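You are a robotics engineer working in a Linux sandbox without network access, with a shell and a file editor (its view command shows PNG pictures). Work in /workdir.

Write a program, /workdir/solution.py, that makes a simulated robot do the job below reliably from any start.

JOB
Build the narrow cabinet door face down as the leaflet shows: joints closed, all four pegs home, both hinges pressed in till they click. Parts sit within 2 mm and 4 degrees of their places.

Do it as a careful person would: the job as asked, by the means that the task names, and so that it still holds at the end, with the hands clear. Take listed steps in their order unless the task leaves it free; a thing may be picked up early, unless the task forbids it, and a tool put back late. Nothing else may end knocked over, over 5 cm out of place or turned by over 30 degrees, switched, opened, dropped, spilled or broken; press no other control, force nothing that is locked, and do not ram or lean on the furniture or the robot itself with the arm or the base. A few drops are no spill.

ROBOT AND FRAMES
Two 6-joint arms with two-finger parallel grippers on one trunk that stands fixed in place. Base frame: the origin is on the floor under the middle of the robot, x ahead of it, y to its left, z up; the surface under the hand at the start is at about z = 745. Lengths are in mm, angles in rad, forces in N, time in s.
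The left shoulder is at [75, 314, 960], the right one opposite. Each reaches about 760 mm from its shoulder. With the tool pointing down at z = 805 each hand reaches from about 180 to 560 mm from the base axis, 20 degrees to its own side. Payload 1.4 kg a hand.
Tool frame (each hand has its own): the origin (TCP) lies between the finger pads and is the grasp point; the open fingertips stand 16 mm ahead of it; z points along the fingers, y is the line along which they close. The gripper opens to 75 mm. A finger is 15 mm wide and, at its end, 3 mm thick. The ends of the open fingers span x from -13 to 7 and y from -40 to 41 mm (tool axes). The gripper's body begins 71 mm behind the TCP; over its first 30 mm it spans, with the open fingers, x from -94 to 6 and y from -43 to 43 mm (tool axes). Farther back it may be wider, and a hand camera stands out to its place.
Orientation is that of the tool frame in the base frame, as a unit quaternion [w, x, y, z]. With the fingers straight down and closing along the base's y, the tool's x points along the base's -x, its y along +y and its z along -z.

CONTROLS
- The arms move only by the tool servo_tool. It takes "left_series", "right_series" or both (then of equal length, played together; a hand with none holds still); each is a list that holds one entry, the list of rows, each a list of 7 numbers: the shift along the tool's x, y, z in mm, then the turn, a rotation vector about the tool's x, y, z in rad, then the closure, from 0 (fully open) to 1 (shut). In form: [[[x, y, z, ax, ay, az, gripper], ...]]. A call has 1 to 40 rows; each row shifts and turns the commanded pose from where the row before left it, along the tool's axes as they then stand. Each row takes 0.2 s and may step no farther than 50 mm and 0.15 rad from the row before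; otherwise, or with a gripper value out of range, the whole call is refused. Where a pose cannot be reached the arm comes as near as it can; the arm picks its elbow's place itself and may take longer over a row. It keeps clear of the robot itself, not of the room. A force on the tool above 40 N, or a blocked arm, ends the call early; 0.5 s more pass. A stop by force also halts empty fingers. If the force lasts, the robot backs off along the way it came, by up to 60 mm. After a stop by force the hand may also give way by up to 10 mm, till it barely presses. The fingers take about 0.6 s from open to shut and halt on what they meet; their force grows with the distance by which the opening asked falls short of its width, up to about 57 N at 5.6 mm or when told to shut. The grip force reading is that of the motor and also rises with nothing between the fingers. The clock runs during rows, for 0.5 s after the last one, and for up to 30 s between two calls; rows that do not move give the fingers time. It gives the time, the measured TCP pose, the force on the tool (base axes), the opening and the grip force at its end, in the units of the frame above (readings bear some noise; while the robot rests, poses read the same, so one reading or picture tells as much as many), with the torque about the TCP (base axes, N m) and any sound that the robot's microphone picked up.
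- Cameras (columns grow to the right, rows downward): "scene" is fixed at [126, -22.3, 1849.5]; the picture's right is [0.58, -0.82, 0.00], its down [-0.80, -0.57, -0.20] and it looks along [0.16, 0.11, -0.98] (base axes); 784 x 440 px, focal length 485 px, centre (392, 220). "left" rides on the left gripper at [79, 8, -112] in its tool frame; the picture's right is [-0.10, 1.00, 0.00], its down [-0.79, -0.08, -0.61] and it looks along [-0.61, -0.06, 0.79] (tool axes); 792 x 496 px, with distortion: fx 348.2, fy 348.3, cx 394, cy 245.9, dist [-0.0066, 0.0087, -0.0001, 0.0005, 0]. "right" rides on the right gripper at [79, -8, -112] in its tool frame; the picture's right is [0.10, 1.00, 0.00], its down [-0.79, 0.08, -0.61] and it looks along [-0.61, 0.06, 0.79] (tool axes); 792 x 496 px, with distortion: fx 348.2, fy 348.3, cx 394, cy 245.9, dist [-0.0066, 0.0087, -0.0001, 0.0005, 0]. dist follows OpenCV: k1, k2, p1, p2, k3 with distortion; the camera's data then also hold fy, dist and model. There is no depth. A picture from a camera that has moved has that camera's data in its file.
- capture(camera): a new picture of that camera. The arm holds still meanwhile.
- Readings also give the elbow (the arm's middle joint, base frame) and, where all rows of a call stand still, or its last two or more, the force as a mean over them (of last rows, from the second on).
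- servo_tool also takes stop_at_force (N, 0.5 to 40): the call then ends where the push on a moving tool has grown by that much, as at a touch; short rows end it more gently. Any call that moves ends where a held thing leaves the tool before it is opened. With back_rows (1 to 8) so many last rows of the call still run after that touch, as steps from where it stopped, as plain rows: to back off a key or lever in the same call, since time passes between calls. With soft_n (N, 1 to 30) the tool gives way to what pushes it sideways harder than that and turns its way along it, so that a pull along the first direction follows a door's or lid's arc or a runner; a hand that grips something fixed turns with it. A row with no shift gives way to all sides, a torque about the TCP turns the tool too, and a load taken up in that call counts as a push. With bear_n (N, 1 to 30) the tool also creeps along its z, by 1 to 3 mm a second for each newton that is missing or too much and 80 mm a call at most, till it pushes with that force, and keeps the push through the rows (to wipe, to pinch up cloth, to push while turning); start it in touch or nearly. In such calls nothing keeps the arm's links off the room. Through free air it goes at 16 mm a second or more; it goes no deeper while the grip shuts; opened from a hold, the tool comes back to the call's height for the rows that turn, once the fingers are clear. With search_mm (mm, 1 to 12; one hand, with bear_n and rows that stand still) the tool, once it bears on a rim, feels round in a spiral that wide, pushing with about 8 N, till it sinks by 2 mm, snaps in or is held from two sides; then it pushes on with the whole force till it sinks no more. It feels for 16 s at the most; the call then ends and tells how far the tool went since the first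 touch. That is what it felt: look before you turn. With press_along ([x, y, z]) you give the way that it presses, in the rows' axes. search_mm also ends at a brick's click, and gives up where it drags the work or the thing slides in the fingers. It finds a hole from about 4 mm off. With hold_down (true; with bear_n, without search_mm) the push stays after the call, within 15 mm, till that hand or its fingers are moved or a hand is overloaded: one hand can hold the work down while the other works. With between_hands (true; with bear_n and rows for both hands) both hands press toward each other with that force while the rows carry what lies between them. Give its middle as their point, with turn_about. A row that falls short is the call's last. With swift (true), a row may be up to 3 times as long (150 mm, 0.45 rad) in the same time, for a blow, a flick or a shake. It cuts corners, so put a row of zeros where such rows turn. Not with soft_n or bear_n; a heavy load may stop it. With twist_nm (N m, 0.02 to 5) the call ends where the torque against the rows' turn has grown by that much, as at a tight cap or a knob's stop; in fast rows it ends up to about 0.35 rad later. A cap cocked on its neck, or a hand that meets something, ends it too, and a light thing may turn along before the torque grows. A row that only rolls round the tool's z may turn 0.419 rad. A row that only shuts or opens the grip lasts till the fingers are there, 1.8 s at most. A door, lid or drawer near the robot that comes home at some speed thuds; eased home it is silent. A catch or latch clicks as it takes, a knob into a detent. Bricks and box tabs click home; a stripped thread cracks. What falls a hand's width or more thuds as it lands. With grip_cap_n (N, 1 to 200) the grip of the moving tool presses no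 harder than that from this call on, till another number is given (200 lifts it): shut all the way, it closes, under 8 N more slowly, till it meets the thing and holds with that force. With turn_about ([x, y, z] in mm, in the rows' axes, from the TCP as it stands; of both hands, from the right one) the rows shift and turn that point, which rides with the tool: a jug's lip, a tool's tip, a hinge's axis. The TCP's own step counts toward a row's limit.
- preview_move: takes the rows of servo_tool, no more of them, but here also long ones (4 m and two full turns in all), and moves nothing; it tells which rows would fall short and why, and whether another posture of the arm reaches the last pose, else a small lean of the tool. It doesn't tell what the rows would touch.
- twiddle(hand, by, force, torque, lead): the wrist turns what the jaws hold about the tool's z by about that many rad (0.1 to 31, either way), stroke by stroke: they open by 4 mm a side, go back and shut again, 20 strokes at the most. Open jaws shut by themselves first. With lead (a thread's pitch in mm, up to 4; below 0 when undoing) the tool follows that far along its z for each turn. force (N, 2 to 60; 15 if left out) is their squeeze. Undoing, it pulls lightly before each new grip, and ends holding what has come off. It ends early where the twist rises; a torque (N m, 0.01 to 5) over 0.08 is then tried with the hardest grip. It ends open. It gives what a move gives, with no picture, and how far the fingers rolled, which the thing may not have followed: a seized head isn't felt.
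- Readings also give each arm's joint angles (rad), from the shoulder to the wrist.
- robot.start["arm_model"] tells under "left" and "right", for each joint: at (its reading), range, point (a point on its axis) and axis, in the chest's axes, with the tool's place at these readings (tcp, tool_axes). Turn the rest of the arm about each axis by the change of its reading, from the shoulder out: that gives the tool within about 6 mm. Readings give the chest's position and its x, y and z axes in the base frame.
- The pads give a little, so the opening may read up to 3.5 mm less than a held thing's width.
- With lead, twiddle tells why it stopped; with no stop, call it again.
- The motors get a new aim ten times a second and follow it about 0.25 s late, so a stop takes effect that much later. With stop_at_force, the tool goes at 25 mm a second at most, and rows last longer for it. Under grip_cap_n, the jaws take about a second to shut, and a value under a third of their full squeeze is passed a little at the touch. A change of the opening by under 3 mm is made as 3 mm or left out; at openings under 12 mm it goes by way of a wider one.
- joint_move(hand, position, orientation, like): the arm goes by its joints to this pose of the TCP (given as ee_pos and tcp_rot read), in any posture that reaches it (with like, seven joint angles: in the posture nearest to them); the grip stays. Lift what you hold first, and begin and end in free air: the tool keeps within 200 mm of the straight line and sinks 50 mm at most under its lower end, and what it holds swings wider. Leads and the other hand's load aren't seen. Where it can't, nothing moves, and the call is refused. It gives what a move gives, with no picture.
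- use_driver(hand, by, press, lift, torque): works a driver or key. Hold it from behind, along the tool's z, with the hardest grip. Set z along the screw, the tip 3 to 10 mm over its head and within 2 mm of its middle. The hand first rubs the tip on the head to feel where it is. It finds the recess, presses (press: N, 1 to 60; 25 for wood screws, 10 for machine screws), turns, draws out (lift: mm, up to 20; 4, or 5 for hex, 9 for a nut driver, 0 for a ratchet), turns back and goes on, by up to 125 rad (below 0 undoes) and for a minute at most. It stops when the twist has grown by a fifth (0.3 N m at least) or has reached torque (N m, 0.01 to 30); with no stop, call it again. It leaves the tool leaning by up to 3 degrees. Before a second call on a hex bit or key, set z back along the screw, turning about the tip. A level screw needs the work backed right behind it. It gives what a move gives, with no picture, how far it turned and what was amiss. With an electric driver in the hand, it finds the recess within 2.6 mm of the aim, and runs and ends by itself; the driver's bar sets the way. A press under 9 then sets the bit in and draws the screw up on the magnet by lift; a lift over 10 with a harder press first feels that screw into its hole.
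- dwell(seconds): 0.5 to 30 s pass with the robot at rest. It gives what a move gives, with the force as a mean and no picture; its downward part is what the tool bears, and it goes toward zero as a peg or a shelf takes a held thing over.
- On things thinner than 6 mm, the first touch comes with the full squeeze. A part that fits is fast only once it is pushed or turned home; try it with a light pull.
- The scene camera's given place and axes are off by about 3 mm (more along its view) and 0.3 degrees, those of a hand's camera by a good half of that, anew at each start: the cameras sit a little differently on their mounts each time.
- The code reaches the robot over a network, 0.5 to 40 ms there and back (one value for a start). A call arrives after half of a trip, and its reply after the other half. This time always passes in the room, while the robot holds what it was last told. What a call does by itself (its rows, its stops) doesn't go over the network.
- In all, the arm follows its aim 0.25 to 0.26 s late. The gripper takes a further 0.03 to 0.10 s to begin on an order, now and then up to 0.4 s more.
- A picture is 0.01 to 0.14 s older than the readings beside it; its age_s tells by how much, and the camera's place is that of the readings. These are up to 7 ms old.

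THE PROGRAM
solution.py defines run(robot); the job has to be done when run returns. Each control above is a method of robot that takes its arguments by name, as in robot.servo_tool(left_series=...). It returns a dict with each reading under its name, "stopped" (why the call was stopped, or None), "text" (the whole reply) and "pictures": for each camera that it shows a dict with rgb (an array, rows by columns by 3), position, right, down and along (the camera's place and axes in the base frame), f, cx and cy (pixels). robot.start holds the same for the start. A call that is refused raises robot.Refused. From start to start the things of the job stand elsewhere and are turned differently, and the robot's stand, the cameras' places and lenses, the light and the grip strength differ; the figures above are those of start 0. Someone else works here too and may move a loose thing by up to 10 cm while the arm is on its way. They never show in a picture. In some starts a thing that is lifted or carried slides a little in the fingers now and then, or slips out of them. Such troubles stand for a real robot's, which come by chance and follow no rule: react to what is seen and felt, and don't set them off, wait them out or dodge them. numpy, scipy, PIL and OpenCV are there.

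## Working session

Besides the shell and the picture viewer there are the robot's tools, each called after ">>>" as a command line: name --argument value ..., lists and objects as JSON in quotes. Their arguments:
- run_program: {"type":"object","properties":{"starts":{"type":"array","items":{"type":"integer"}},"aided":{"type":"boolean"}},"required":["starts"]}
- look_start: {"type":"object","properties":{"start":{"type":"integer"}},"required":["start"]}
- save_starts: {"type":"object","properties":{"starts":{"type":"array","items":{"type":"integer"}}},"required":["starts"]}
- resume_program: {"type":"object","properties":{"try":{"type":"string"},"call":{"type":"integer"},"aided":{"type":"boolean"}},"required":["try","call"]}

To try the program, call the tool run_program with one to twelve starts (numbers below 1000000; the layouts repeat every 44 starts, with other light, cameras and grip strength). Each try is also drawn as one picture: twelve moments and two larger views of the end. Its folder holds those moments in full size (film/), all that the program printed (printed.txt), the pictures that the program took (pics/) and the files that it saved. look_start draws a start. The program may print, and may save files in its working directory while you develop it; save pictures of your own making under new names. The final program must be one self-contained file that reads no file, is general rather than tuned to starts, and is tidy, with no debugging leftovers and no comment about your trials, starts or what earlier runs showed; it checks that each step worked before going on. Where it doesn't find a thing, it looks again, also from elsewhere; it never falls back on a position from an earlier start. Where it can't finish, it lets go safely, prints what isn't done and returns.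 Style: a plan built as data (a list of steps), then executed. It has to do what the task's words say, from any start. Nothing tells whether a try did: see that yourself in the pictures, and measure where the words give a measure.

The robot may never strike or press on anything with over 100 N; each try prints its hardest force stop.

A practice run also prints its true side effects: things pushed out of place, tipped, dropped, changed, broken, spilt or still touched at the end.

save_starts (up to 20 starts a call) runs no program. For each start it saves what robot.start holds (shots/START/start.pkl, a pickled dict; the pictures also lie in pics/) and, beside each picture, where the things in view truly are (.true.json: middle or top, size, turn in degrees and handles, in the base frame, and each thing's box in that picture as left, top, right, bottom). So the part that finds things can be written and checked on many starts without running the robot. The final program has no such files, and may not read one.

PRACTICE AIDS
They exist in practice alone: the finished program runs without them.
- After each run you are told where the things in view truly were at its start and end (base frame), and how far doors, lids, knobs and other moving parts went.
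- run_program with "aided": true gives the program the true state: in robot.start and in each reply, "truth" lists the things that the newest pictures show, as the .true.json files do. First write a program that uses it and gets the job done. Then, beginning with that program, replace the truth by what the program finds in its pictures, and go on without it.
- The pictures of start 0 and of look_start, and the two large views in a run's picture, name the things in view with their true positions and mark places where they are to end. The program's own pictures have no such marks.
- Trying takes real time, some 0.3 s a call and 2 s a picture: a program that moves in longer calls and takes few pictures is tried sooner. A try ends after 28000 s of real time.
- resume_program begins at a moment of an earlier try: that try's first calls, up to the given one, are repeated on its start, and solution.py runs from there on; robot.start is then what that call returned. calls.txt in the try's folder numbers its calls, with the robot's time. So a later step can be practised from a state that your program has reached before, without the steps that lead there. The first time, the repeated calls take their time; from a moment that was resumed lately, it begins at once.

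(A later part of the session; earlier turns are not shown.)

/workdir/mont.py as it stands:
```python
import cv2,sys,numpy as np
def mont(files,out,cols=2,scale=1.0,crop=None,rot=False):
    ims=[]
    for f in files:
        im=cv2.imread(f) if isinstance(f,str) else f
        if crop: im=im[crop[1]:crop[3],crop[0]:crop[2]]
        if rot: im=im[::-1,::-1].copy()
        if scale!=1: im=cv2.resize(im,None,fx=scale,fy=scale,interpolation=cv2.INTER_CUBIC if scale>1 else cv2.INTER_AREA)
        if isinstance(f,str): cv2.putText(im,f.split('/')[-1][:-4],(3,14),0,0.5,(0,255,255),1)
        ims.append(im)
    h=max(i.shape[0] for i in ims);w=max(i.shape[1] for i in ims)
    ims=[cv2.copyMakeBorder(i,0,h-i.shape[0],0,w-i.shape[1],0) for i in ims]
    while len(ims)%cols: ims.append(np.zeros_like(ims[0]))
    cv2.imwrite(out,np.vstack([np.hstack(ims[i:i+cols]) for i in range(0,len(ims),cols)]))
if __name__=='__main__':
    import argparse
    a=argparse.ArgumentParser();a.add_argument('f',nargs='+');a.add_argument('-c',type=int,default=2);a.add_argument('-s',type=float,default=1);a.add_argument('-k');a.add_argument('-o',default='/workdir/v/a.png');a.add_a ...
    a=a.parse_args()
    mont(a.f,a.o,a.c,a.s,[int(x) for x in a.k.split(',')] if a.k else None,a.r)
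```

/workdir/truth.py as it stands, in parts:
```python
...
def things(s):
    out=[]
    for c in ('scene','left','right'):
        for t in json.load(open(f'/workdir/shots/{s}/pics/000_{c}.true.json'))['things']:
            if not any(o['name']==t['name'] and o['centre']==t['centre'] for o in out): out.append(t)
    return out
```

View /workdir/v/a.png

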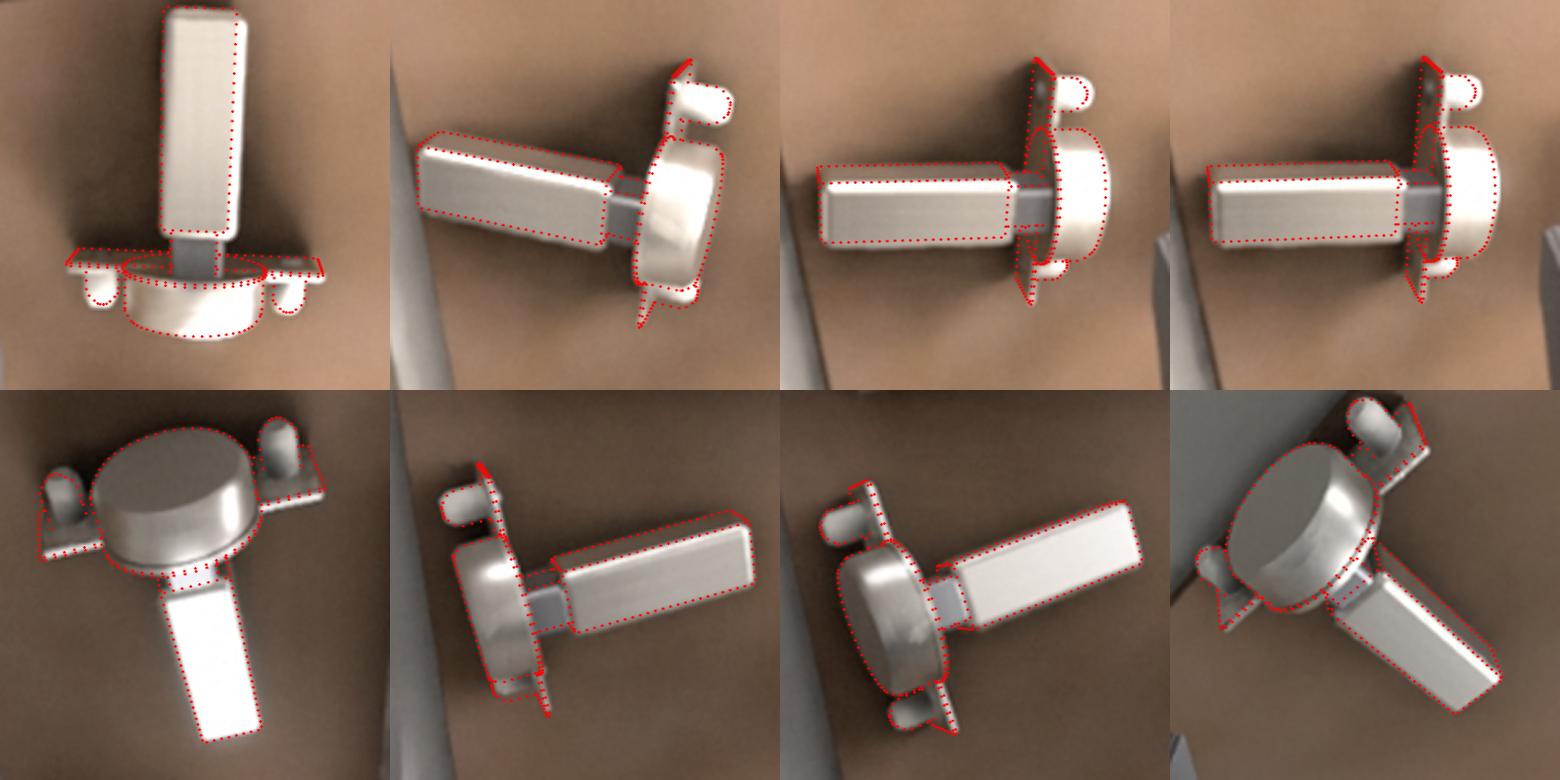

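```bash
cd /workdir; ls -la; wc -l *.py; cat kin.py
```

```text
total 112
drwxr-xr-x  7 agent agent 4096 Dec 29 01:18 .
drwxr-xr-x 22 root  root  4096 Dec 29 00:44 ..
-rw-r--r--  1 agent agent  750 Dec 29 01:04 an1.py
-rw-r--r--  1 agent agent  507 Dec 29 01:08 an2.py
-rw-r--r--  1 agent agent  771 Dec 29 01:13 an3.py
-rw-r--r--  1 agent agent  953 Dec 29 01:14 an4.py
-rw-r--r--  1 agent agent 1310 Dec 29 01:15 an5.py
-rw-r--r--  1 agent agent 1594 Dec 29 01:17 an6.py
-rw-r--r--  1 agent agent  431 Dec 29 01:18 an6g.py
-rw-r--r--  1 agent agent  970 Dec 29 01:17 an7.py
-rw-r--r--  1 agent agent 2324 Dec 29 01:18 an8.py
-rw-r--r--  1 agent agent 1365 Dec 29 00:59 chk.py
-rw-r--r--  1 agent agent 1032 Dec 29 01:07 crops.py
-rw-r--r--  1 agent agent 1318 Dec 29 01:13 dev.py
-rw-r--r--  1 agent agent 2183 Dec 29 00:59 kin.py
-rw-r--r--  1 agent agent 1199 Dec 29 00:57 mont.py
drwxr-xr-x  2 agent agent 4096 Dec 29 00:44 pics
drwxr-xr-x 11 agent agent 4096 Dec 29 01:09 runs
-rw-r--r--  1 agent agent  718 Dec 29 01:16 shapes.py
drwxr-xr-x 46 agent agent 4096 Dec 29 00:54 shots
-rw-r--r--  1 agent agent 5416 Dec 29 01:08 solution.py
drwxr-xr-x  3 agent agent 4096 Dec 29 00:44 start0
-rw-r--r--  1 agent agent  303 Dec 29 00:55 truth.py
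drwxr-xr-x  2 agent agent 4096 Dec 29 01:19 v
-rw-r--r--  1 agent agent 9860 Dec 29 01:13 vis.py
   13 an1.py
   12 an2.py
   16 an3.py
   22 an4.py
   23 an5.py
   25 an6.py
    6 an6g.py
   18 an7.py
   45 an8.py
   28 chk.py
   21 crops.py
   27 dev.py
   46 kin.py
   19 mont.py
   11 shapes.py
  102 solution.py
    7 truth.py
  187 vis.py
  628 total
import numpy as np
from scipy.spatial.transform import Rotation as Rot
DOWN=np.diag([-1.,1,-1])
SIDE={'left':1,'right':-1}
LOW=np.array([-2.583,-1.535,0.035,-1.535,-1.535,-2.059]); HIGH=np.array([3.019,2.059,3.054,1.535,1.535,2.059])
def rx(a): c,s=np.cos(a),np.sin(a); return np.array([[1,0,0],[0,c,-s],[0,s,c]])
def ry(a): c,s=np.cos(a),np.sin(a); return np.array([[c,0,s],[0,1,0],[-s,0,c]])
def rz(a): c,s=np.cos(a),np.sin(a); return np.array([[c,-s,0],[s,c,0],[0,0,1]])
def pose(R=np.eye(3),p=(0,0,0)):
    T=np.eye(4);T[:3,:3]=R;T[:3,3]=p;return T
def inv(T): return pose(T[:3,:3].T,-T[:3,:3].T@T[:3,3])
def rotvec(R): return Rot.from_matrix(R[:3,:3]).as_rotvec()
def rot(v): return Rot.from_rotvec(v).as_matrix()
def ori(yaw=0,pitch=0,roll=0): return rz(np.radians(yaw))@ry(np.radians(pitch))@rx(np.radians(roll))@DOWN
def read_pose(r,h):
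    w,x,y,z=r[h+'_tcp_rot']; return pose(Rot.from_quat([x,y,z,w]).as_matrix(),r[h+'_ee_pos'])
def read_q(r,h):
    q=np.array(r[h+'_joint angles'])[[0,1,3,4,5,6]]; q[4]-=np.pi/2; return q
def chain(h,q):
    s=SIDE[h]
    A=pose(rz(-s*q[0]),(60,300*s,960))
    B=A@pose(ry(q[1]),(20,0,0))
    C=B@pose(ry(q[2]-np.pi/2),(0,0,264))
    D=C@pose(ry(q[3]-np.pi/2),(245,0,60))
    E=D@pose(rx(s*q[4]),(0,0,-74))
    F=E@pose(rz(s*q[5]))
    return [A,B,C,D,E,F,F@pose(DOWN,(-44,0,-166.3))]
def fk(h,q): return chain(h,q)[-1]
def ik(h,T):
    s=SIDE[h]
    w=T[:3,:3]@(-44,0,-166.3)+T[:3,3]-(60,300*s,960)
    az=np.arctan2(w[1],w[0])
    M=rz(-az)@T[:3,:3]@DOWN
    pitch=np.arctan2(M[0,2],M[2,2]); side=-np.arcsin(np.clip(M[1,2],-1,1)); roll=np.arctan2(M[1,0],M[1,1])
    x=np.hypot(w[0],w[1])-20+74*np.sin(pitch); z=w[2]+74*np.cos(pitch)
    a,b,d=264,np.hypot(245,60),np.hypot(x,z)
    c=(d*d-a*a-b*b)/(2*a*b)
    if abs(c)>1: return None
    bend=np.arccos(c)
    q2=np.arctan2(x,z)-np.arctan2(b*np.sin(bend),a+b*np.cos(bend))
    q3=bend+np.arctan2(60,245)
    return np.array([-s*az,q2,q3,pitch-q2-q3+np.pi,s*side,s*roll])
def jac(h,q):
    s=SIDE[h];L=chain(h,q);p=L[-1][:3,3]
    ax=[-s*L[0][:3,2],L[1][:3,1],L[2][:3,1],L[3][:3,1],s*L[4][:3,0],s*L[5][:3,2]]
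    return np.array([np.r_[np.cross(a,p-l[:3,3]),a] for a,l in zip(ax,L)]).T
```

```bash
cd /workdir; cat vis.py; cat shapes.py; cat dev.py
```

```text
from kin import *
import cv2
from scipy.spatial import ConvexHull

def apply(T,P): return np.asarray(P,float)@T[:3,:3].T+T[:3,3]
def unit(v): return v/(np.linalg.norm(v,axis=-1,keepdims=True)+1e-12)
def twist(x): return pose(rot(x[3:6]),x[:3])
def untwist(T): return np.r_[T[:3,3],rotvec(T)]

class Solid:
    """A convex body: its planes, and its edges with the normals of the two faces that meet there."""
    def __init__(self,corners):
        self.corners=np.array(corners,float)
        hull=ConvexHull(self.corners); eq=hull.equations
        self.planes=np.unique(np.round(eq,5),axis=0)
        self.edges=[]
        for i,(tri,nbs) in enumerate(zip(hull.simplices,hull.neighbors)):
            for k,j in enumerate(nbs):
                if j>i and eq[i,:3]@eq[j,:3]<0.9999:
                    a,b=self.corners[np.delete(tri,k)]
                    self.edges.append((a,b,eq[i,:3],eq[j,:3]))
    def hides(self,eye,P,grow=-0.3):
        n,d=self.planes[:,:3],self.planes[:,3]-grow
        e=n@eye+d; slope=(P-eye)@n.T
        with np.errstate(divide='ignore',invalid='ignore'): t=-e/slope
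        enter=np.where(slope<0,t,0).max(1); leave=np.where(slope>=0,t,1).min(1)
        return np.maximum(enter,0)<np.minimum(leave,1)
def box(x,y,z): return Solid([(a,b,c) for a in x for b in y for c in z])
def drum(x,y,rings,n=20):
    t=np.arange(n)*2*np.pi/n
    return Solid([(x+r*np.cos(a),y+r*np.sin(a),z) for r,z in rings for a in t])

class Shape:
    """Edge samples of a part made of convex solids and of holes drawn on their top faces."""
    def __init__(self,solids,holes=(),lines=(),step=3.0,bright=True):
        self.solids,self.bright=solids,bright
        rows=[];tag=0
        def line(a,b,n1,n2,light,hard):
            a,b=np.array(a,float),np.array(b,float)
            L=np.linalg.norm(b-a); n=max(1,int(round(min(L/step,np.sqrt(L/step)*5))))
            for t in (np.arange(n)+0.5)/n: rows.append(np.r_[a+t*(b-a),(b-a)/L,n1,n2,light,hard,tag])
        for s in solids:
            for a,b,n1,n2 in s.edges:
                line(a,b,n1,n2,(n1-n2)*np.sign(round(n1[2]-n2[2],2)),n1@n2<0.5); tag+=1
        for a,b,n,light in lines:
            line(a,b,n,n,light,2); tag+=1
        for x,y,z,r in holes:
            for a in np.linspace(0,2*np.pi,int(np.clip(r*2.5,12,32)),endpoint=False):
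                c,s=np.cos(a),np.sin(a)
                rows.append(np.r_[x+r*c,y+r*s,z,-s,c,0,0,0,1,0,0,1,c,s,0,3,tag])
            tag+=1
        A=np.array(rows)
        out=A[:,:3]+0.3*unit(A[:,6:9]+A[:,9:12])
        keep=np.ones(len(A),bool)
        for s in solids: keep&=((out@s.planes[:,:3].T+s.planes[:,3]).max(1)>0.12)|(A[:,15]>1)
        A=A[keep]
        self.P,self.tangent,self.n1,self.n2,self.light,self.kind,self.tag=A[:,:3],A[:,3:6],A[:,6:9],A[:,9:12],A[:,12:15],A[:,15],A[:,16]
        self.corners=np.vstack([s.corners for s in solids])
    def seen_from(self,eye):
        v=unit(eye-self.P); a,b=(self.n1*v).sum(1),(self.n2*v).sum(1)
        outline=(a>0)!=(b>0)
        ok=(outline|((a>0)&(b>0)&(self.kind>0)))&((self.kind<2)|(a>0.2))
        sliver=(self.kind==1)&(np.minimum(abs(a),abs(b))<0.06)&(np.maximum(a,b)<0.06)
        idx=np.flatnonzero(ok&~sliver)
        for s in self.solids: idx=idx[~s.hides(eye,self.P[idx])]
        light=np.where(outline[:,None],-(self.n1+self.n2),self.light)
        return idx,light[idx],outline[idx]

FINGER=np.array([(7,0,16),(7,3,16),(-7,0,16),(-7,3,16),(7,9,-12),(7,27,-56),(7,27,-72),(7,0,-72),(-62,0,-45),(-62,14,-45),(-62,0,-72),(-62,27,-72)],float)
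PALM=box((-94,7),(-48,48),(-104,-64))

class View:
    """A hand camera's picture with its place on the tool."""
    def __init__(self,picture,tool,opening):
        self.rgb=picture['rgb']; self.tool=tool; self.opening=opening
        self.f=np.array([picture['f'],picture.get('fy',picture['f'])]); self.c=np.array([picture['cx'],picture['cy']])
        self.dist=np.array(picture.get('dist',np.zeros(5)))
        U,_,V=np.linalg.svd(np.c_[picture['right'],picture['down'],picture['along']])
        self.cam=pose(U@V,picture['position'])
        self.image=cv2.GaussianBlur(self.rgb.astype(np.float32),(0,0),0.8)
        self.grey=self.image@np.float32([0.3,0.3,0.4])
        self.blockers=[]
        if tool is not None:
            self.blockers=[(tool,PALM)]+[(tool,Solid((FINGER+(0,opening/2,0))*(1,s,1))) for s in (1,-1)]
    def project(self,P):
        C=apply(inv(self.cam),P); z=np.maximum(C[...,2],1); x,y=C[...,0]/z,C[...,1]/z
        r=np.minimum(x*x+y*y,2.5); k1,k2,p1,p2,k3=self.dist
        g=1+r*(k1+r*(k2+r*k3))
        return np.stack([x*g+2*p1*x*y+p2*(r+2*x*x),y*g+p1*(r+2*y*y)+2*p2*x*y],-1)*self.f+self.c
    def rays(self,uv):
        K=np.array([[self.f[0],0,self.c[0]],[0,self.f[1],self.c[1]],[0,0,1]])
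        xy=cv2.undistortPoints(np.array(uv,float).reshape(-1,1,2),K,self.dist)[:,0]
        return np.c_[xy,np.ones(len(xy))]@self.cam[:3,:3].T
    def on_plane(self,uv,z):
        d=self.rays(uv); return self.cam[:3,3]+d*((z-self.cam[2,3])/np.minimum(d[:,2],-1e-3))[:,None]
    def inside(self,uv,margin=4):
        h,w=self.grey.shape
        return (uv[...,0]>margin)&(uv[...,0]<w-1-margin)&(uv[...,1]>margin)&(uv[...,1]<h-1-margin)
    def clear(self,P,others=()):
        ok=self.inside(self.project(P))&(apply(inv(self.cam),P)[:,2]>15)
        for T,s in list(self.blockers)+list(others):
            ok&=~s.hides(apply(inv(T),self.cam[:3,3]),apply(inv(T),P),1.5)
        return ok
    def sample(self,uv,image=None):
        uv=np.float32(uv)
        return cv2.remap(self.grey if image is None else image,uv[...,0],uv[...,1],cv2.INTER_LINEAR,borderMode=cv2.BORDER_REPLICATE)

def contour(view,shape,T,others=()):
    idx,light,outline=shape.seen_from(apply(inv(T),view.cam[:3,3]))
    P=apply(T,shape.P[idx]); ok=view.clear(P,others)
    idx,light,outline,P=idx[ok],light[ok],outline[ok],P[ok]
    uv=view.project(P)
    t=view.project(P+0.2*shape.tangent[idx]@T[:3,:3].T)-uv
    n=unit(t[:,::-1]*(1,-1))
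    side=((view.project(P+0.2*light@T[:3,:3].T)-uv)*n).sum(1)
    n=n*np.where(side<0,-1,1)[:,None]
    signed=(abs(side)>1e-4)&(shape.bright|(shape.kind[idx]==3))
    return idx,uv,n,signed,outline

def find_edges(view,uv,n,signed,reach):
    s=np.arange(-reach-1.5,reach+1.6,0.5)
    prof=view.sample(uv[:,None]+s[None,:,None]*n[:,None])
    g=(prof[:,4:]-prof[:,:-4])/np.sqrt((prof[:,4:]+prof[:,:-4])/200+0.15); s=s[2:-2]
    g=np.where(signed[:,None],np.maximum(g,-0.25*g),abs(g))
    mid=g[:,1:-1]; peak=(mid>=g[:,:-2])&(mid>g[:,2:])
    score=np.where(peak,mid/(mid+25)*np.exp(-0.5*(s[1:-1]/(0.8*reach))**2),0)
    k=score.argmax(1)+1; i=np.arange(len(uv))
    a,b,c=g[i,k-1],g[i,k],g[i,k+1]
    off=s[k]+0.25*np.clip((a-c)/np.minimum(a-2*b+c,-1e-6),-2,2)
    return off,np.where(score.max(1)>0,np.clip((b-4)/16,0,1),0)

class Fit:
    def __init__(self,T,score,count,cov,spread=0): self.T,self.score,self.count,self.cov,self.spread=T,score,count,cov,spread

def refine(view,shape,T,prior=None,sigma=(30,30,30,.15,.15,.3),others=(),reaches=(7,5,3,2,2)):
    prior=T if prior is None else prior
    info=np.diag(np.r_[1/np.array(sigma,float)**2,1/0.25**2]); swell=0.
    for reach in reaches:
        idx,uv,n,signed,outline=contour(view,shape,T,others)
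        if len(idx)<12: return Fit(T,0,len(idx),np.linalg.inv(info)[:6,:6])
        off,strength=find_edges(view,uv,n,signed,reach)
        target=uv+off[:,None]*n; P=shape.P[idx]
        for _ in range(3):
            W=apply(T,P); uv=view.project(W)
            d=np.stack([((view.project(W+0.1*T[:3,k])-uv)*n).sum(1)*10 for k in range(3)],1)
            J=np.c_[d,np.cross(P,d),-1.0*signed]
            r=((target-uv)*n).sum(1)+swell*signed
            w=strength/(1+(r/(0.22*reach))**2)**2
            H=J.T@(J*w[:,None])+info
            x=np.linalg.solve(H,J.T@(w*r)-info@np.r_[untwist(inv(prior)@T),swell])
            T=T@twist(x); swell+=x[6]
    r=r-J@x
    good=strength*np.exp(-0.5*(r/0.9)**2)
    fit=Fit(T,good.mean(),len(idx),np.linalg.inv(H)[:6,:6],np.sqrt((w*r*r).sum()/(w.sum()+1e-9)))
    fit.idx,fit.r,fit.w,fit.uv,fit.n,fit.swell,fit.d=idx,r,w,uv,n,swell,d
    return fit

def gradient_field(view):
    if not hasattr(view,'field'):
        g=cv2.GaussianBlur(view.grey,(0,0),1.5)
        G=np.stack([cv2.Sobel(g,cv2.CV_32F,1,0),cv2.Sobel(g,cv2.CV_32F,0,1)],-1)/8
        view.field=G/(np.linalg.norm(G,axis=2,keepdims=True)+3)
    return view.field

def slide(view,shape,T,reach,others=(),turns=(0,),keep=3):
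    """Poses near T, shifted across the picture and turned about the vertical, whose edges match best."""
    G=gradient_field(view); h,w=G.shape[:2]
    s=np.arange(-reach,reach+1,2); found=[]
    for turn in turns:
        A=pose(rz(turn)@T[:3,:3],T[:3,3])
        idx,uv,n,signed,_=contour(view,shape,A,others)
        if len(idx)<12: continue
        pick=np.unique(np.linspace(0,len(idx)-1,160).astype(int)); u=np.round(uv[pick]).astype(int); n=np.float32(n[pick])
        g=G[np.clip(u[:,1,None,None]+s[:,None],0,h-1),np.clip(u[:,0,None,None]+s,0,w-1)]
        m=g[...,0]*n[:,0,None,None]+g[...,1]*n[:,1,None,None]
        m=np.where(signed[pick,None,None],np.maximum(m,0),abs(m))
        S=(m**2).mean(0)
        ys,xs=np.nonzero(S>=cv2.dilate(S,np.ones((5,5))))
        mid=apply(A,shape.P[idx].mean(0)); eye=view.cam[:3,3]; u0=view.project(mid)
        for k in np.argsort(-S[ys,xs])[:keep]:
            a,b=unit(view.rays([u0,u0+(s[xs[k]],s[ys[k]])]))
            found.append((S[ys[k],xs[k]],pose(A[:3,:3],A[:3,3]+(b-a)*np.linalg.norm(mid-eye))))
    return [T for _,T in sorted(found,key=lambda f:-f[0])[:keep]]

def locate(view,shape,T,reach=30,sigma=(30,30,30,.1,.1,.3),others=(),turns=(-.06,0,.06),keep=3):
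    fits=[refine(view,shape,A,T,sigma,others) for A in slide(view,shape,T,reach,others,turns,keep)]
    return max(fits,key=lambda f:f.score) if fits else Fit(T,0,0,np.eye(6)*1e4)
from vis import *
def stile(bored):
    holes=[(-12,y,19,4.15) for y in (-124,124)]
    if bored: holes+=[(3.5,y,19,17.6) for y in (-62,62)]+[(-6,y+d,19,4.15) for y in (-62,62) for d in (-24.5,24.5)]
    lines=[((-26,-141,13),(-26,141,13),(-1,0,0),(0,0,1))]
    return Shape([box((-26,26),(-150,150),(0,19))],holes,lines)
BORED=stile(True); PLAIN=stile(False)
def tenon(s):
    return Solid([(s*x,y*(17-c),9.5+z*(3-d)) for x,c,d in ((24,0,0),(48,0,0),(52,1.5,1.5)) for y in (-1,1) for z in (-1,1)])
RAIL=Shape([box((-24,24),(-26,26),(13,19)),box((-24,24),(-19,26),(6,13)),box((-24,24),(-26,26),(0,6)),tenon(1),tenon(-1)],[(x,0,12.5,4.15) for x in (-38,38)],step=2)
PANEL=Shape([box((-29.5,29.5),(-103,103),(6.5,12))])
from shapes import *
import pickle
from mont import mont
np.set_printoptions(precision=2,suppress=True,linewidth=190)
def load(run):
    L=pickle.load(open(f'/workdir/runs/{run}/log.pkl','rb')); out=[]
    for e in L:
        if 'pic' in e:
            h=e['h']; v=View(e['pic'],read_pose(e['r'],h),e['r'][h+'_opening']); v.e=e; v.h=h; out.append(v)
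    return out
def truth_pose(t):
    R=rz(np.radians(t['yaw']+90)); return pose(R,(t['centre'][0],t['centre'][1],754))
def draw(view,items,scale=1,crop=None,gamma=0.8):
    im=(255*(view.rgb[:,:,::-1]/255.)**gamma).astype(np.uint8)
    x0=y0=0
    if crop is not None:
        x0,y0,x1,y1=[int(c) for c in crop]; im=cv2.copyMakeBorder(im,300,300,300,300,0)[y0+300:y1+300,x0+300:x1+300]
    im=cv2.resize(im,None,fx=scale,fy=scale,interpolation=cv2.INTER_CUBIC)
    for shape,T,col in items:
        idx,uv,n,sg,ol=contour(view,shape,T)
        for u in (uv-(x0,y0)+0.5)*scale-0.5: cv2.circle(im,(int(u[0]*16),int(u[1]*16)),12,col,-1,cv2.LINE_AA,4)
    return im
def ortho(view,T,z,x,y,res):
    X,Y=np.meshgrid(np.arange(x[1],x[0],-1/res),np.arange(y[1],y[0],-1/res),indexing='ij')
    P=apply(T,np.stack([X,Y,X*0+z],-1).reshape(-1,3))
    im=view.sample(view.project(P).reshape(X.shape+(2,)),view.rgb.astype(np.float32))
    return im,view.clear(P).reshape(X.shape)
```

```bash
cd /workdir; cat solution.py; cat an8.py; cat an5.py; cat an4.py; cat truth.py; cat mont.py; ls runs runs/008_start0; python -c "
from truth import *
import json
print(json.dumps(things(0),indent=0)[:3000])"
```

```text
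import pickle,time
import numpy as np
from scipy.spatial.transform import Rotation as Rot
DOWN=np.diag([-1.,1,-1])
SIDE={'left':1,'right':-1}
LOW=np.array([-2.583,-1.535,0.035,-1.535,-1.535,-2.059]); HIGH=np.array([3.019,2.059,3.054,1.535,1.535,2.059])
def rx(a): c,s=np.cos(a),np.sin(a); return np.array([[1,0,0],[0,c,-s],[0,s,c]])
def ry(a): c,s=np.cos(a),np.sin(a); return np.array([[c,0,s],[0,1,0],[-s,0,c]])
def rz(a): c,s=np.cos(a),np.sin(a); return np.array([[c,-s,0],[s,c,0],[0,0,1]])
def pose(R=np.eye(3),p=(0,0,0)):
    T=np.eye(4);T[:3,:3]=R;T[:3,3]=p;return T
def inv(T): return pose(T[:3,:3].T,-T[:3,:3].T@T[:3,3])
def rotvec(R): return Rot.from_matrix(R[:3,:3]).as_rotvec()
def rot(v): return Rot.from_rotvec(v).as_matrix()
def ori(yaw=0,pitch=0,roll=0): return rz(np.radians(yaw))@ry(np.radians(pitch))@rx(np.radians(roll))@DOWN
def read_pose(r,h):
    w,x,y,z=r[h+'_tcp_rot']; return pose(Rot.from_quat([x,y,z,w]).as_matrix(),r[h+'_ee_pos'])
def read_q(r,h):
    q=np.array(r[h+'_joint angles'])[[0,1,3,4,5,6]]; q[4]-=np.pi/2; return q
def chain(h,q):
    s=SIDE[h]
    A=pose(rz(-s*q[0]),(60,300*s,960))
    B=A@pose(ry(q[1]),(20,0,0))
    C=B@pose(ry(q[2]-np.pi/2),(0,0,264))
    D=C@pose(ry(q[3]-np.pi/2),(245,0,60))
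    E=D@pose(rx(s*q[4]),(0,0,-74))
    F=E@pose(rz(s*q[5]))
    return [A,B,C,D,E,F,F@pose(DOWN,(-44,0,-166.3))]
def fk(h,q): return chain(h,q)[-1]
def ik(h,T):
    s=SIDE[h]
    w=T[:3,:3]@(-44,0,-166.3)+T[:3,3]-(60,300*s,960)
    az=np.arctan2(w[1],w[0])
    M=rz(-az)@T[:3,:3]@DOWN
    pitch=np.arctan2(M[0,2],M[2,2]); side=-np.arcsin(np.clip(M[1,2],-1,1)); roll=np.arctan2(M[1,0],M[1,1])
    x=np.hypot(w[0],w[1])-20+74*np.sin(pitch); z=w[2]+74*np.cos(pitch)
    a,b,d=264,np.hypot(245,60),np.hypot(x,z)
    c=(d*d-a*a-b*b)/(2*a*b)
    if abs(c)>1: return None
    bend=np.arccos(c)
    q2=np.arctan2(x,z)-np.arctan2(b*np.sin(bend),a+b*np.cos(bend))
    q3=bend+np.arctan2(60,245)
    return np.array([-s*az,q2,q3,pitch-q2-q3+np.pi,s*side,s*roll])
def jac(h,q):
    s=SIDE[h];L=chain(h,q);p=L[-1][:3,3]
    ax=[-s*L[0][:3,2],L[1][:3,1],L[2][:3,1],L[3][:3,1],s*L[4][:3,0],s*L[5][:3,2]]
    return np.array([np.r_[np.cross(a,p-l[:3,3]),a] for a,l in zip(ax,L)]).T
def run(robot):
    cmd={h:read_pose(robot.start,h) for h in SIDE}
    log=[]; last={'r':robot.start}
    def rows_to(h,T,g,step=25,ang=0.12):
        A=cmd[h]; rv=rotvec(inv(A)@T); d=T[:3,3]-A[:3,3]
        n=int(max(1,np.ceil(np.linalg.norm(d)/step),np.ceil(np.linalg.norm(rv)/ang)))
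        rows=[];Rc=A[:3,:3]
        for i in range(n):
            rows.append([float(x) for x in list(Rc.T@d/n)+list(rv/n)+[g]]); Rc=Rc@rot(rv/n)
        cmd[h]=T.copy(); return rows
    def move(h,T,g=0,wait=2,**k):
        q=ik(h,T)
        if q is None or (q<LOW).any() or (q>HIGH).any(): print('skip',h,T[:3,3],q); return False
        rows=rows_to(h,T,g,**k)+[[0,0,0,0,0,0,g]]*wait
        r=robot.servo_tool(**{h+'_series':[rows]}); last['r']=r
        log.append(dict(h=h,cmd=T.copy(),r={k:v for k,v in r.items() if k not in('pictures','text')}))
        return True
    def snap(h):
        r=robot.capture(camera=h); log[-1]['pic']=r['pictures'][h]; log[-1]['truth']=r.get('truth')
    def look(h,tgt,yaw,pitch,z,roll=0,d=(-0.4,0,0.92)):
        R=ori(yaw,pitch,roll); lk=R@np.array(d); camz=z+(R@(79,0,-112))[2]
        cam=np.array(tgt)-lk*(tgt[2]-camz)/lk[2]
        if move(h,pose(R,cam-R@(79,0,-112))): snap(h)
    tr=robot.start['truth']
    B=[t for t in tr if t['name']=='bored stile'][0]['centre']; bx,by=B[:2]

    move('right',pose(ori(0,0),(300,-250,950)))
    move('left',pose(ori(0,0),(300,120,930)))
    move('right',pose(ori(90,-45),(330,-120,960))); snap('right'); log[-1]['other']=log[-2]
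    move('right',pose(ori(90,-60),(300,-120,960))); snap('right')
    move('right',pose(ori(90,-65),(300,-20,930))); snap('right')
    move('left',pose(ori(-60,0),(300,200,930)))
    move('right',pose(ori(90,-65),(300,-60,960))); snap('right')
    move('left',pose(ori(30,0),(300,200,930)))
    move('right',pose(ori(90,-65),(300,-60,960))); snap('right')
    move('right',pose(ori(0,0),(300,-250,950)))
    # stiffness: press closed fingers on the board
    h='right'
    move(h,pose(ori(0,0),(360,-20,800)),1)
    for z in (780,770,765,760,750,740,730,720,710,700,720,740,760,780,800):
        move(h,pose(ori(0,0),(360,-20,z)),1,step=5); r=last['r']
        print(z,r['stopped'],r['right_ee_pos'],r['right_ft_force'],r['right_moment'],np.round(1000*(read_q(r,h)-ik(h,cmd[h]))))
        if z in(765,740,700): snap(h)
    r=robot.servo_tool(right_series=[[[0,0,5,0,0,0,1]]*14],stop_at_force=5); print(r['text'])
    for k in range(3):
        r=robot.servo_tool(right_series=[[[0,0,0,0,0,0,1]]*3]); print(r['right_ee_pos'],r['right_ft_force'])
    for k in range(3):
        r=robot.servo_tool(right_series=[[[0,0,-10,0,0,0,1]]+[[0,0,0,0,0,0,1]]*2]); print(r['right_ee_pos'],r['right_ft_force'])
    r=robot.servo_tool(right_series=[[[0,0,0,0,0,0,1]]*25],bear_n=20); print(r['text'])
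    for k in range(2):
        r=robot.servo_tool(right_series=[[[0,0,0,0,0,0,1]]*3]); print(r['right_ee_pos'],r['right_ft_force'])
    for k in range(5):
        r=robot.servo_tool(right_series=[[[0,0,-10,0,0,0,1]]+[[0,0,0,0,0,0,1]]*2]); print(r['right_ee_pos'],r['right_ft_force'])
    r=robot.joint_move(hand='right',position=[360,-20,850],orientation=[0,0,1,0]); print(r['text'])
    pickle.dump(log,open('log.pkl','wb'))
from dev import *
P=dict(r=17.4,r0=15.5,zc=2.0,zf=11.5,tf=1.5,rr=18.0,f0=-18.,f1=0.,fy=32.,dx=-9.5,dr=4.,dz=1.,dr0=2.5,dc=2.5,n0=-4.,n1=5.,ny=5.5,az=24.,a0=-6.,a1=7.,ay=7.5,top=72.)
def hinge(p):
    g=lambda k:p[k]
    S=[drum(0,0,[(g('r0'),0),(g('r'),g('zc')),(g('r'),g('zf'))],24),drum(0,0,[(g('rr'),g('zf')),(g('rr'),g('zf')+g('tf'))],24),
       box((g('f0'),g('f1')),(-g('fy'),g('fy')),(g('zf'),g('zf')+g('tf'))),box((g('n0'),g('n1')),(-g('ny'),g('ny')),(g('zf'),g('az'))),box((g('a0'),g('a1')),(-g('ay'),g('ay')),(g('az'),g('top')))]
    S+=[drum(g('dx'),y,[(g('dr0'),g('dz')),(g('dr'),g('dz')+g('dc')),(g('dr'),g('zf'))],10) for y in (-24.5,24.5)]
    return Shape(S,step=2,bright=False)
def hpose(t):
    R=rz(np.radians(t['yaw']+90))@ry(-np.radians(t['tilt'])); return pose(R,np.array(t['centre'])-R@(-.3,0,36))
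if __name__=='__main__':
  H=hinge(P); obs=[]
  for run in ('007_start7','007_start31','007_start16'):
    for i,v in enumerate(load(run)):
        if v.h!='left' or i<14: continue
        for t in v.e['truth']:
            if 'hinge' in t['name']:
                T0=hpose(t)
                if np.linalg.norm(T0[:3,3]-v.cam[:3,3])>260 or not v.clear(apply(T0,H.corners)).all(): continue
                f=locate(v,H,T0,36,sigma=(10,10,10,.04,.04,.04))
                if f.score>0.35: obs.append([v,f.T,T0,t['tilt'],f.score])
  print(len(obs),np.array([o[4] for o in obs]),[o[3] for o in obs])
  obs=[o for o in obs if o[3]<5][::2]+[o for o in obs if o[3]>5][::2]
  def total(p,upd=False):
    H=hinge(p);s=0
    for o in obs:
        f=refine(o[0],H,o[1],sigma=(10,10,10,.04,.04,.04),reaches=(3,2) if upd else (2,)); s+=f.score
        if upd:o[1]=f.T
    return s/len(obs)
  for rnd,st in enumerate((1,1,0.5,0.25)):
    best=total(P,True)
    for k in P:
        if k in('top','dx','fy','r'): continue
        for d in (st,-st):
            while True:
                Q=dict(P);Q[k]+=d
                if Q['tf']<0.7 or Q['dr0']<0.6 or Q['zc']<0.3 or Q['dc']<.3: break
                s=total(Q)
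                if s>best+0.0005: best,P=s,Q
                else: break
    print(best,P)
  H=hinge(P);out=[]
  for o in obs[::max(1,len(obs)//8)][:8]:
    u=o[0].project(apply(o[1],(0,0,30))); out.append(draw(o[0],[(H,o[1],(0,0,255))],2.6,(u[0]-75,u[1]-75,u[0]+75,u[1]+75)))
  mont(out,'v/a.png',4)
from dev import *
from scipy.optimize import least_squares
D=pickle.load(open('v/D.pkl','rb'))
def model(h,e,x,use):
    q=e['q'].copy(); 
    q=q+x[0:6]*use[0]
    lag=np.clip((e['q']-e['cmd'])/[.008,.028,.02,.017,.016,.016],-1,1)
    q=q+x[6:12]*lag*use[1]
    L=chain(h,e['q']); r=np.hypot(*(L[4][:2,3]-L[0][:2,3])); r3=np.hypot(*(L[2][:2,3]-L[0][:2,3]))
    q[1]+=x[12]*(r-350)/300*use[2]; q[2]+=x[13]*(r-r3-200)/300*use[2]
    T=fk(h,q)
    S=pose(p=(60,300*SIDE[h],960))
    return S@twist(x[14:20]*use[3]*[300,300,300,1,1,1])@inv(S)@T@twist(x[20:26]*use[4]*[300,300,300,1,1,1])
for k,E in D.items():
    h=k[1]
    if k[0]==0 and h=='right': E=E[:11]
    print(k)
    for e in E[:4]:
        Tt=e['T0']@inv(e['seen']); Tr=fk(h,e['q']); print('     dp',Tt[:3,3]-Tr[:3,3],'dr',np.degrees(rotvec(Tt@inv(Tr))),'tool',np.degrees(rotvec(inv(Tr)@Tt)))
    for use in ((1,0,0,0,0),(0,0,0,0,1),(1,0,0,0,1),(1,0,0,1,0),(1,0,0,1,1),(1,1,0,1,1),(1,1,1,1,1)):
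        def res(x): return np.r_[np.concatenate([untwist(inv(e['T0'])@model(h,e,x,use)@e['seen'])*[1,1,1,200,200,200] for e in E]),x*10]
        s=least_squares(res,np.zeros(26)); r=s.fun[:-26].reshape(-1,6)
        print('  ',use,'rms',r.std(0)*[1,1,1,.286,.286,.286],np.round(s.x*1000).astype(int) if use in((1,0,0,0,1),(1,1,1,1,1),(0,0,0,0,1)) else '')
from dev import *
from scipy.optimize import least_squares
D={}
for s in (0,12,27):
    V=load(f'006_start{s}')
    for i,v in enumerate(V):
        t=[t for t in v.e['truth'] if t['name']=='bored stile']
        if not t: continue
        T0=truth_pose(t[0]); f=locate(v,BORED,T0,100,turns=(-.12,-.06,0,.06,.12),keep=6)
        if f.score<0.6: 
            f2=refine(v,BORED,f.T,reaches=(12,8,5,3,2,2))
            if f2.score>f.score: f=f2
        if f.score>0.6:
            f=refine(v,BORED,f.T,sigma=(100,)*3+(1,)*3,reaches=(3,2,2))
            D.setdefault((s,v.h),[]).append(dict(q=ik(v.h,v.tool),cmd=ik(v.h,v.e['cmd']),seen=inv(v.tool)@f.T,T0=T0,cov=f.cov))
        else: print('miss',s,i,f.score)
pickle.dump(D,open('v/D.pkl','wb'))
for k,E in D.items():
    print(k,len(E))
    for e in E[:9]:
        qt=ik(k[1],e['T0']@inv(e['seen']))
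        print('  q',e['q'],'lag',np.round((e['q']-e['cmd'])*1000),'true-read',np.round((qt-e['q'])*1000))
import json,pickle,numpy as np
def things(s):
    out=[]
    for c in ('scene','left','right'):
        for t in json.load(open(f'/workdir/shots/{s}/pics/000_{c}.true.json'))['things']:
            if not any(o['name']==t['name'] and o['centre']==t['centre'] for o in out): out.append(t)
    return out
import cv2,sys,numpy as np
def mont(files,out,cols=2,scale=1.0,crop=None,rot=False):
    ims=[]
    for f in files:
        im=cv2.imread(f) if isinstance(f,str) else f
        if crop: im=im[crop[1]:crop[3],crop[0]:crop[2]]
        if rot: im=im[::-1,::-1].copy()
        if scale!=1: im=cv2.resize(im,None,fx=scale,fy=scale,interpolation=cv2.INTER_CUBIC if scale>1 else cv2.INTER_AREA)
        if isinstance(f,str): cv2.putText(im,f.split('/')[-1][:-4],(3,14),0,0.5,(0,255,255),1)
        ims.append(im)
    h=max(i.shape[0] for i in ims);w=max(i.shape[1] for i in ims)
    ims=[cv2.copyMakeBorder(i,0,h-i.shape[0],0,w-i.shape[1],0) for i in ims]
    while len(ims)%cols: ims.append(np.zeros_like(ims[0]))
    cv2.imwrite(out,np.vstack([np.hstack(ims[i:i+cols]) for i in range(0,len(ims),cols)]))
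if __name__=='__main__':
    import argparse
    a=argparse.ArgumentParser();a.add_argument('f',nargs='+');a.add_argument('-c',type=int,default=2);a.add_argument('-s',type=float,default=1);a.add_argument('-k');a.add_argument('-o',default='/workdir/v/a.png');a.add_argument('-r',action='store_true')
    a=a.parse_args()
    mont(a.f,a.o,a.c,a.s,[int(x) for x in a.k.split(',')] if a.k else None,a.r)
runs:
004_start5
005_start0
006_start0
006_start12
006_start27
007_start16
007_start31
007_start7
008_start0

runs/008_start0:
calls.txt
film
film.png
log.pkl
pics
printed.txt
solution.py
[
{
"name": "bored stile",
"centre": [
501.0,
46.0,
763.0
],
"size": [
300.0,
52.0,
19.0
],
"yaw": -90.0,
"tilt": 0,
"foot_top_z": [
754.0,
773.0
],
"box": [
404,
124,
524,
210
]
},
{
"name": "plain stile",
"centre": [
367.0,
427.0,
763.0
],
"size": [
300.0,
52.0,
19.0
],
"yaw": -6.0,
"tilt": 0,
"foot_top_z": [
754.0,
773.0
],
"box": [
246,
72,
350,
177
]
},
{
"name": "door rail",
"centre": [
266.0,
-87.0,
763.0
],
"size": [
52.0,
104.0,
19.0
],
"yaw": -81.0,
"tilt": 0,
"foot_top_z": [
754.0,
773.0
],
"box": [
438,
263,
467,
307
]
},
{
"name": "door rail",
"centre": [
310.0,
-289.0,
763.0
],
"size": [
52.0,
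104.0,
19.0
],
"yaw": 90.0,
"tilt": 0,
"foot_top_z": [
754.0,
773.0
],
"box": [
548,
297,
561,
327
]
},
{
"name": "raised door panel",
"centre": [
455.0,
-239.0,
760.0
],
"size": [
206.0,
59.0,
12.0
],
"yaw": -90.0,
"tilt": 0,
"foot_top_z": [
754.0,
766.0
],
"box": [
538,
226,
604,
292
]
},
{
"name": "walnut peg",
"centre": [
451.0,
326.0,
772.0
],
"size": [
8.0,
8.0,
36.0
],
"yaw": -90.0,
"tilt": 0,
"foot_top_z": [
754.0,
790.0
]
},
{
"name": "walnut peg",
"centre": [
451.0,
281.0,
772.0
],
"size": [
8.0,
8.0,
36.0
],
"yaw": -90.0,
"tilt": 0,
"foot_top_z": [
754.0,
790.0
]
},
{
"name": "walnut peg",
"centre": [
501.0,
326.0,
772.0
],
"size": [
8.0,
8.0,
36.0
],
"yaw": -90.0,
"tilt": 0,
"foot_top_z": [
754.0,
790.0
]
},
{
"name": "walnut peg",
"centre": [
501.0,
281.0,
772.0
],
"size": [
8.0,
8.0,
36.0
],
"yaw": -90.0,
"tilt": 0,
"foot_top_z": [
754.0,
790.0
]
},
{
"name": "press-in hinge",
"centre": [
290.0,
304.0,
790.0
],
"size": [
64.0,
36.0,
72.0
],
"yaw": -90.0,
"tilt": 0,
"foot_top_z": [
754.0,
826.0
],
"box": [
305,
164,
332,
191
]
},
{
"name": "press-in hinge",
"centre": [
224.0,
250.0,
760.0
],
"size": [
64.0,
36.0,
72.0
],
"yaw": -89.0,
"tilt": 117,
"foot_top_z": [
728.0,
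792.0
],
"box": [
311,
194,
341,
229
]
},
{
"name": "door layout board",
"centre": [
488.0,
46.0,
756.0
],
"size": [
820.0,
535.0,
23.0
],
"yaw": -90.0,
"tilt": 0,
"foot_top_z": [
745.0,
768.0
],
"box": [
265,
2,
669,
355
]
},
{
"name": "cabinet door leaflet",
"centre": [
651.0,
46.0,
887.0
],
"size": [
420.0,
193.0,
265.0
],
"yaw": -90.0,
"tilt": 0,
"foot_top_z": [
754.0,
1019.0
],
"box": [
403,
0,
640,
201
]
}
]
```

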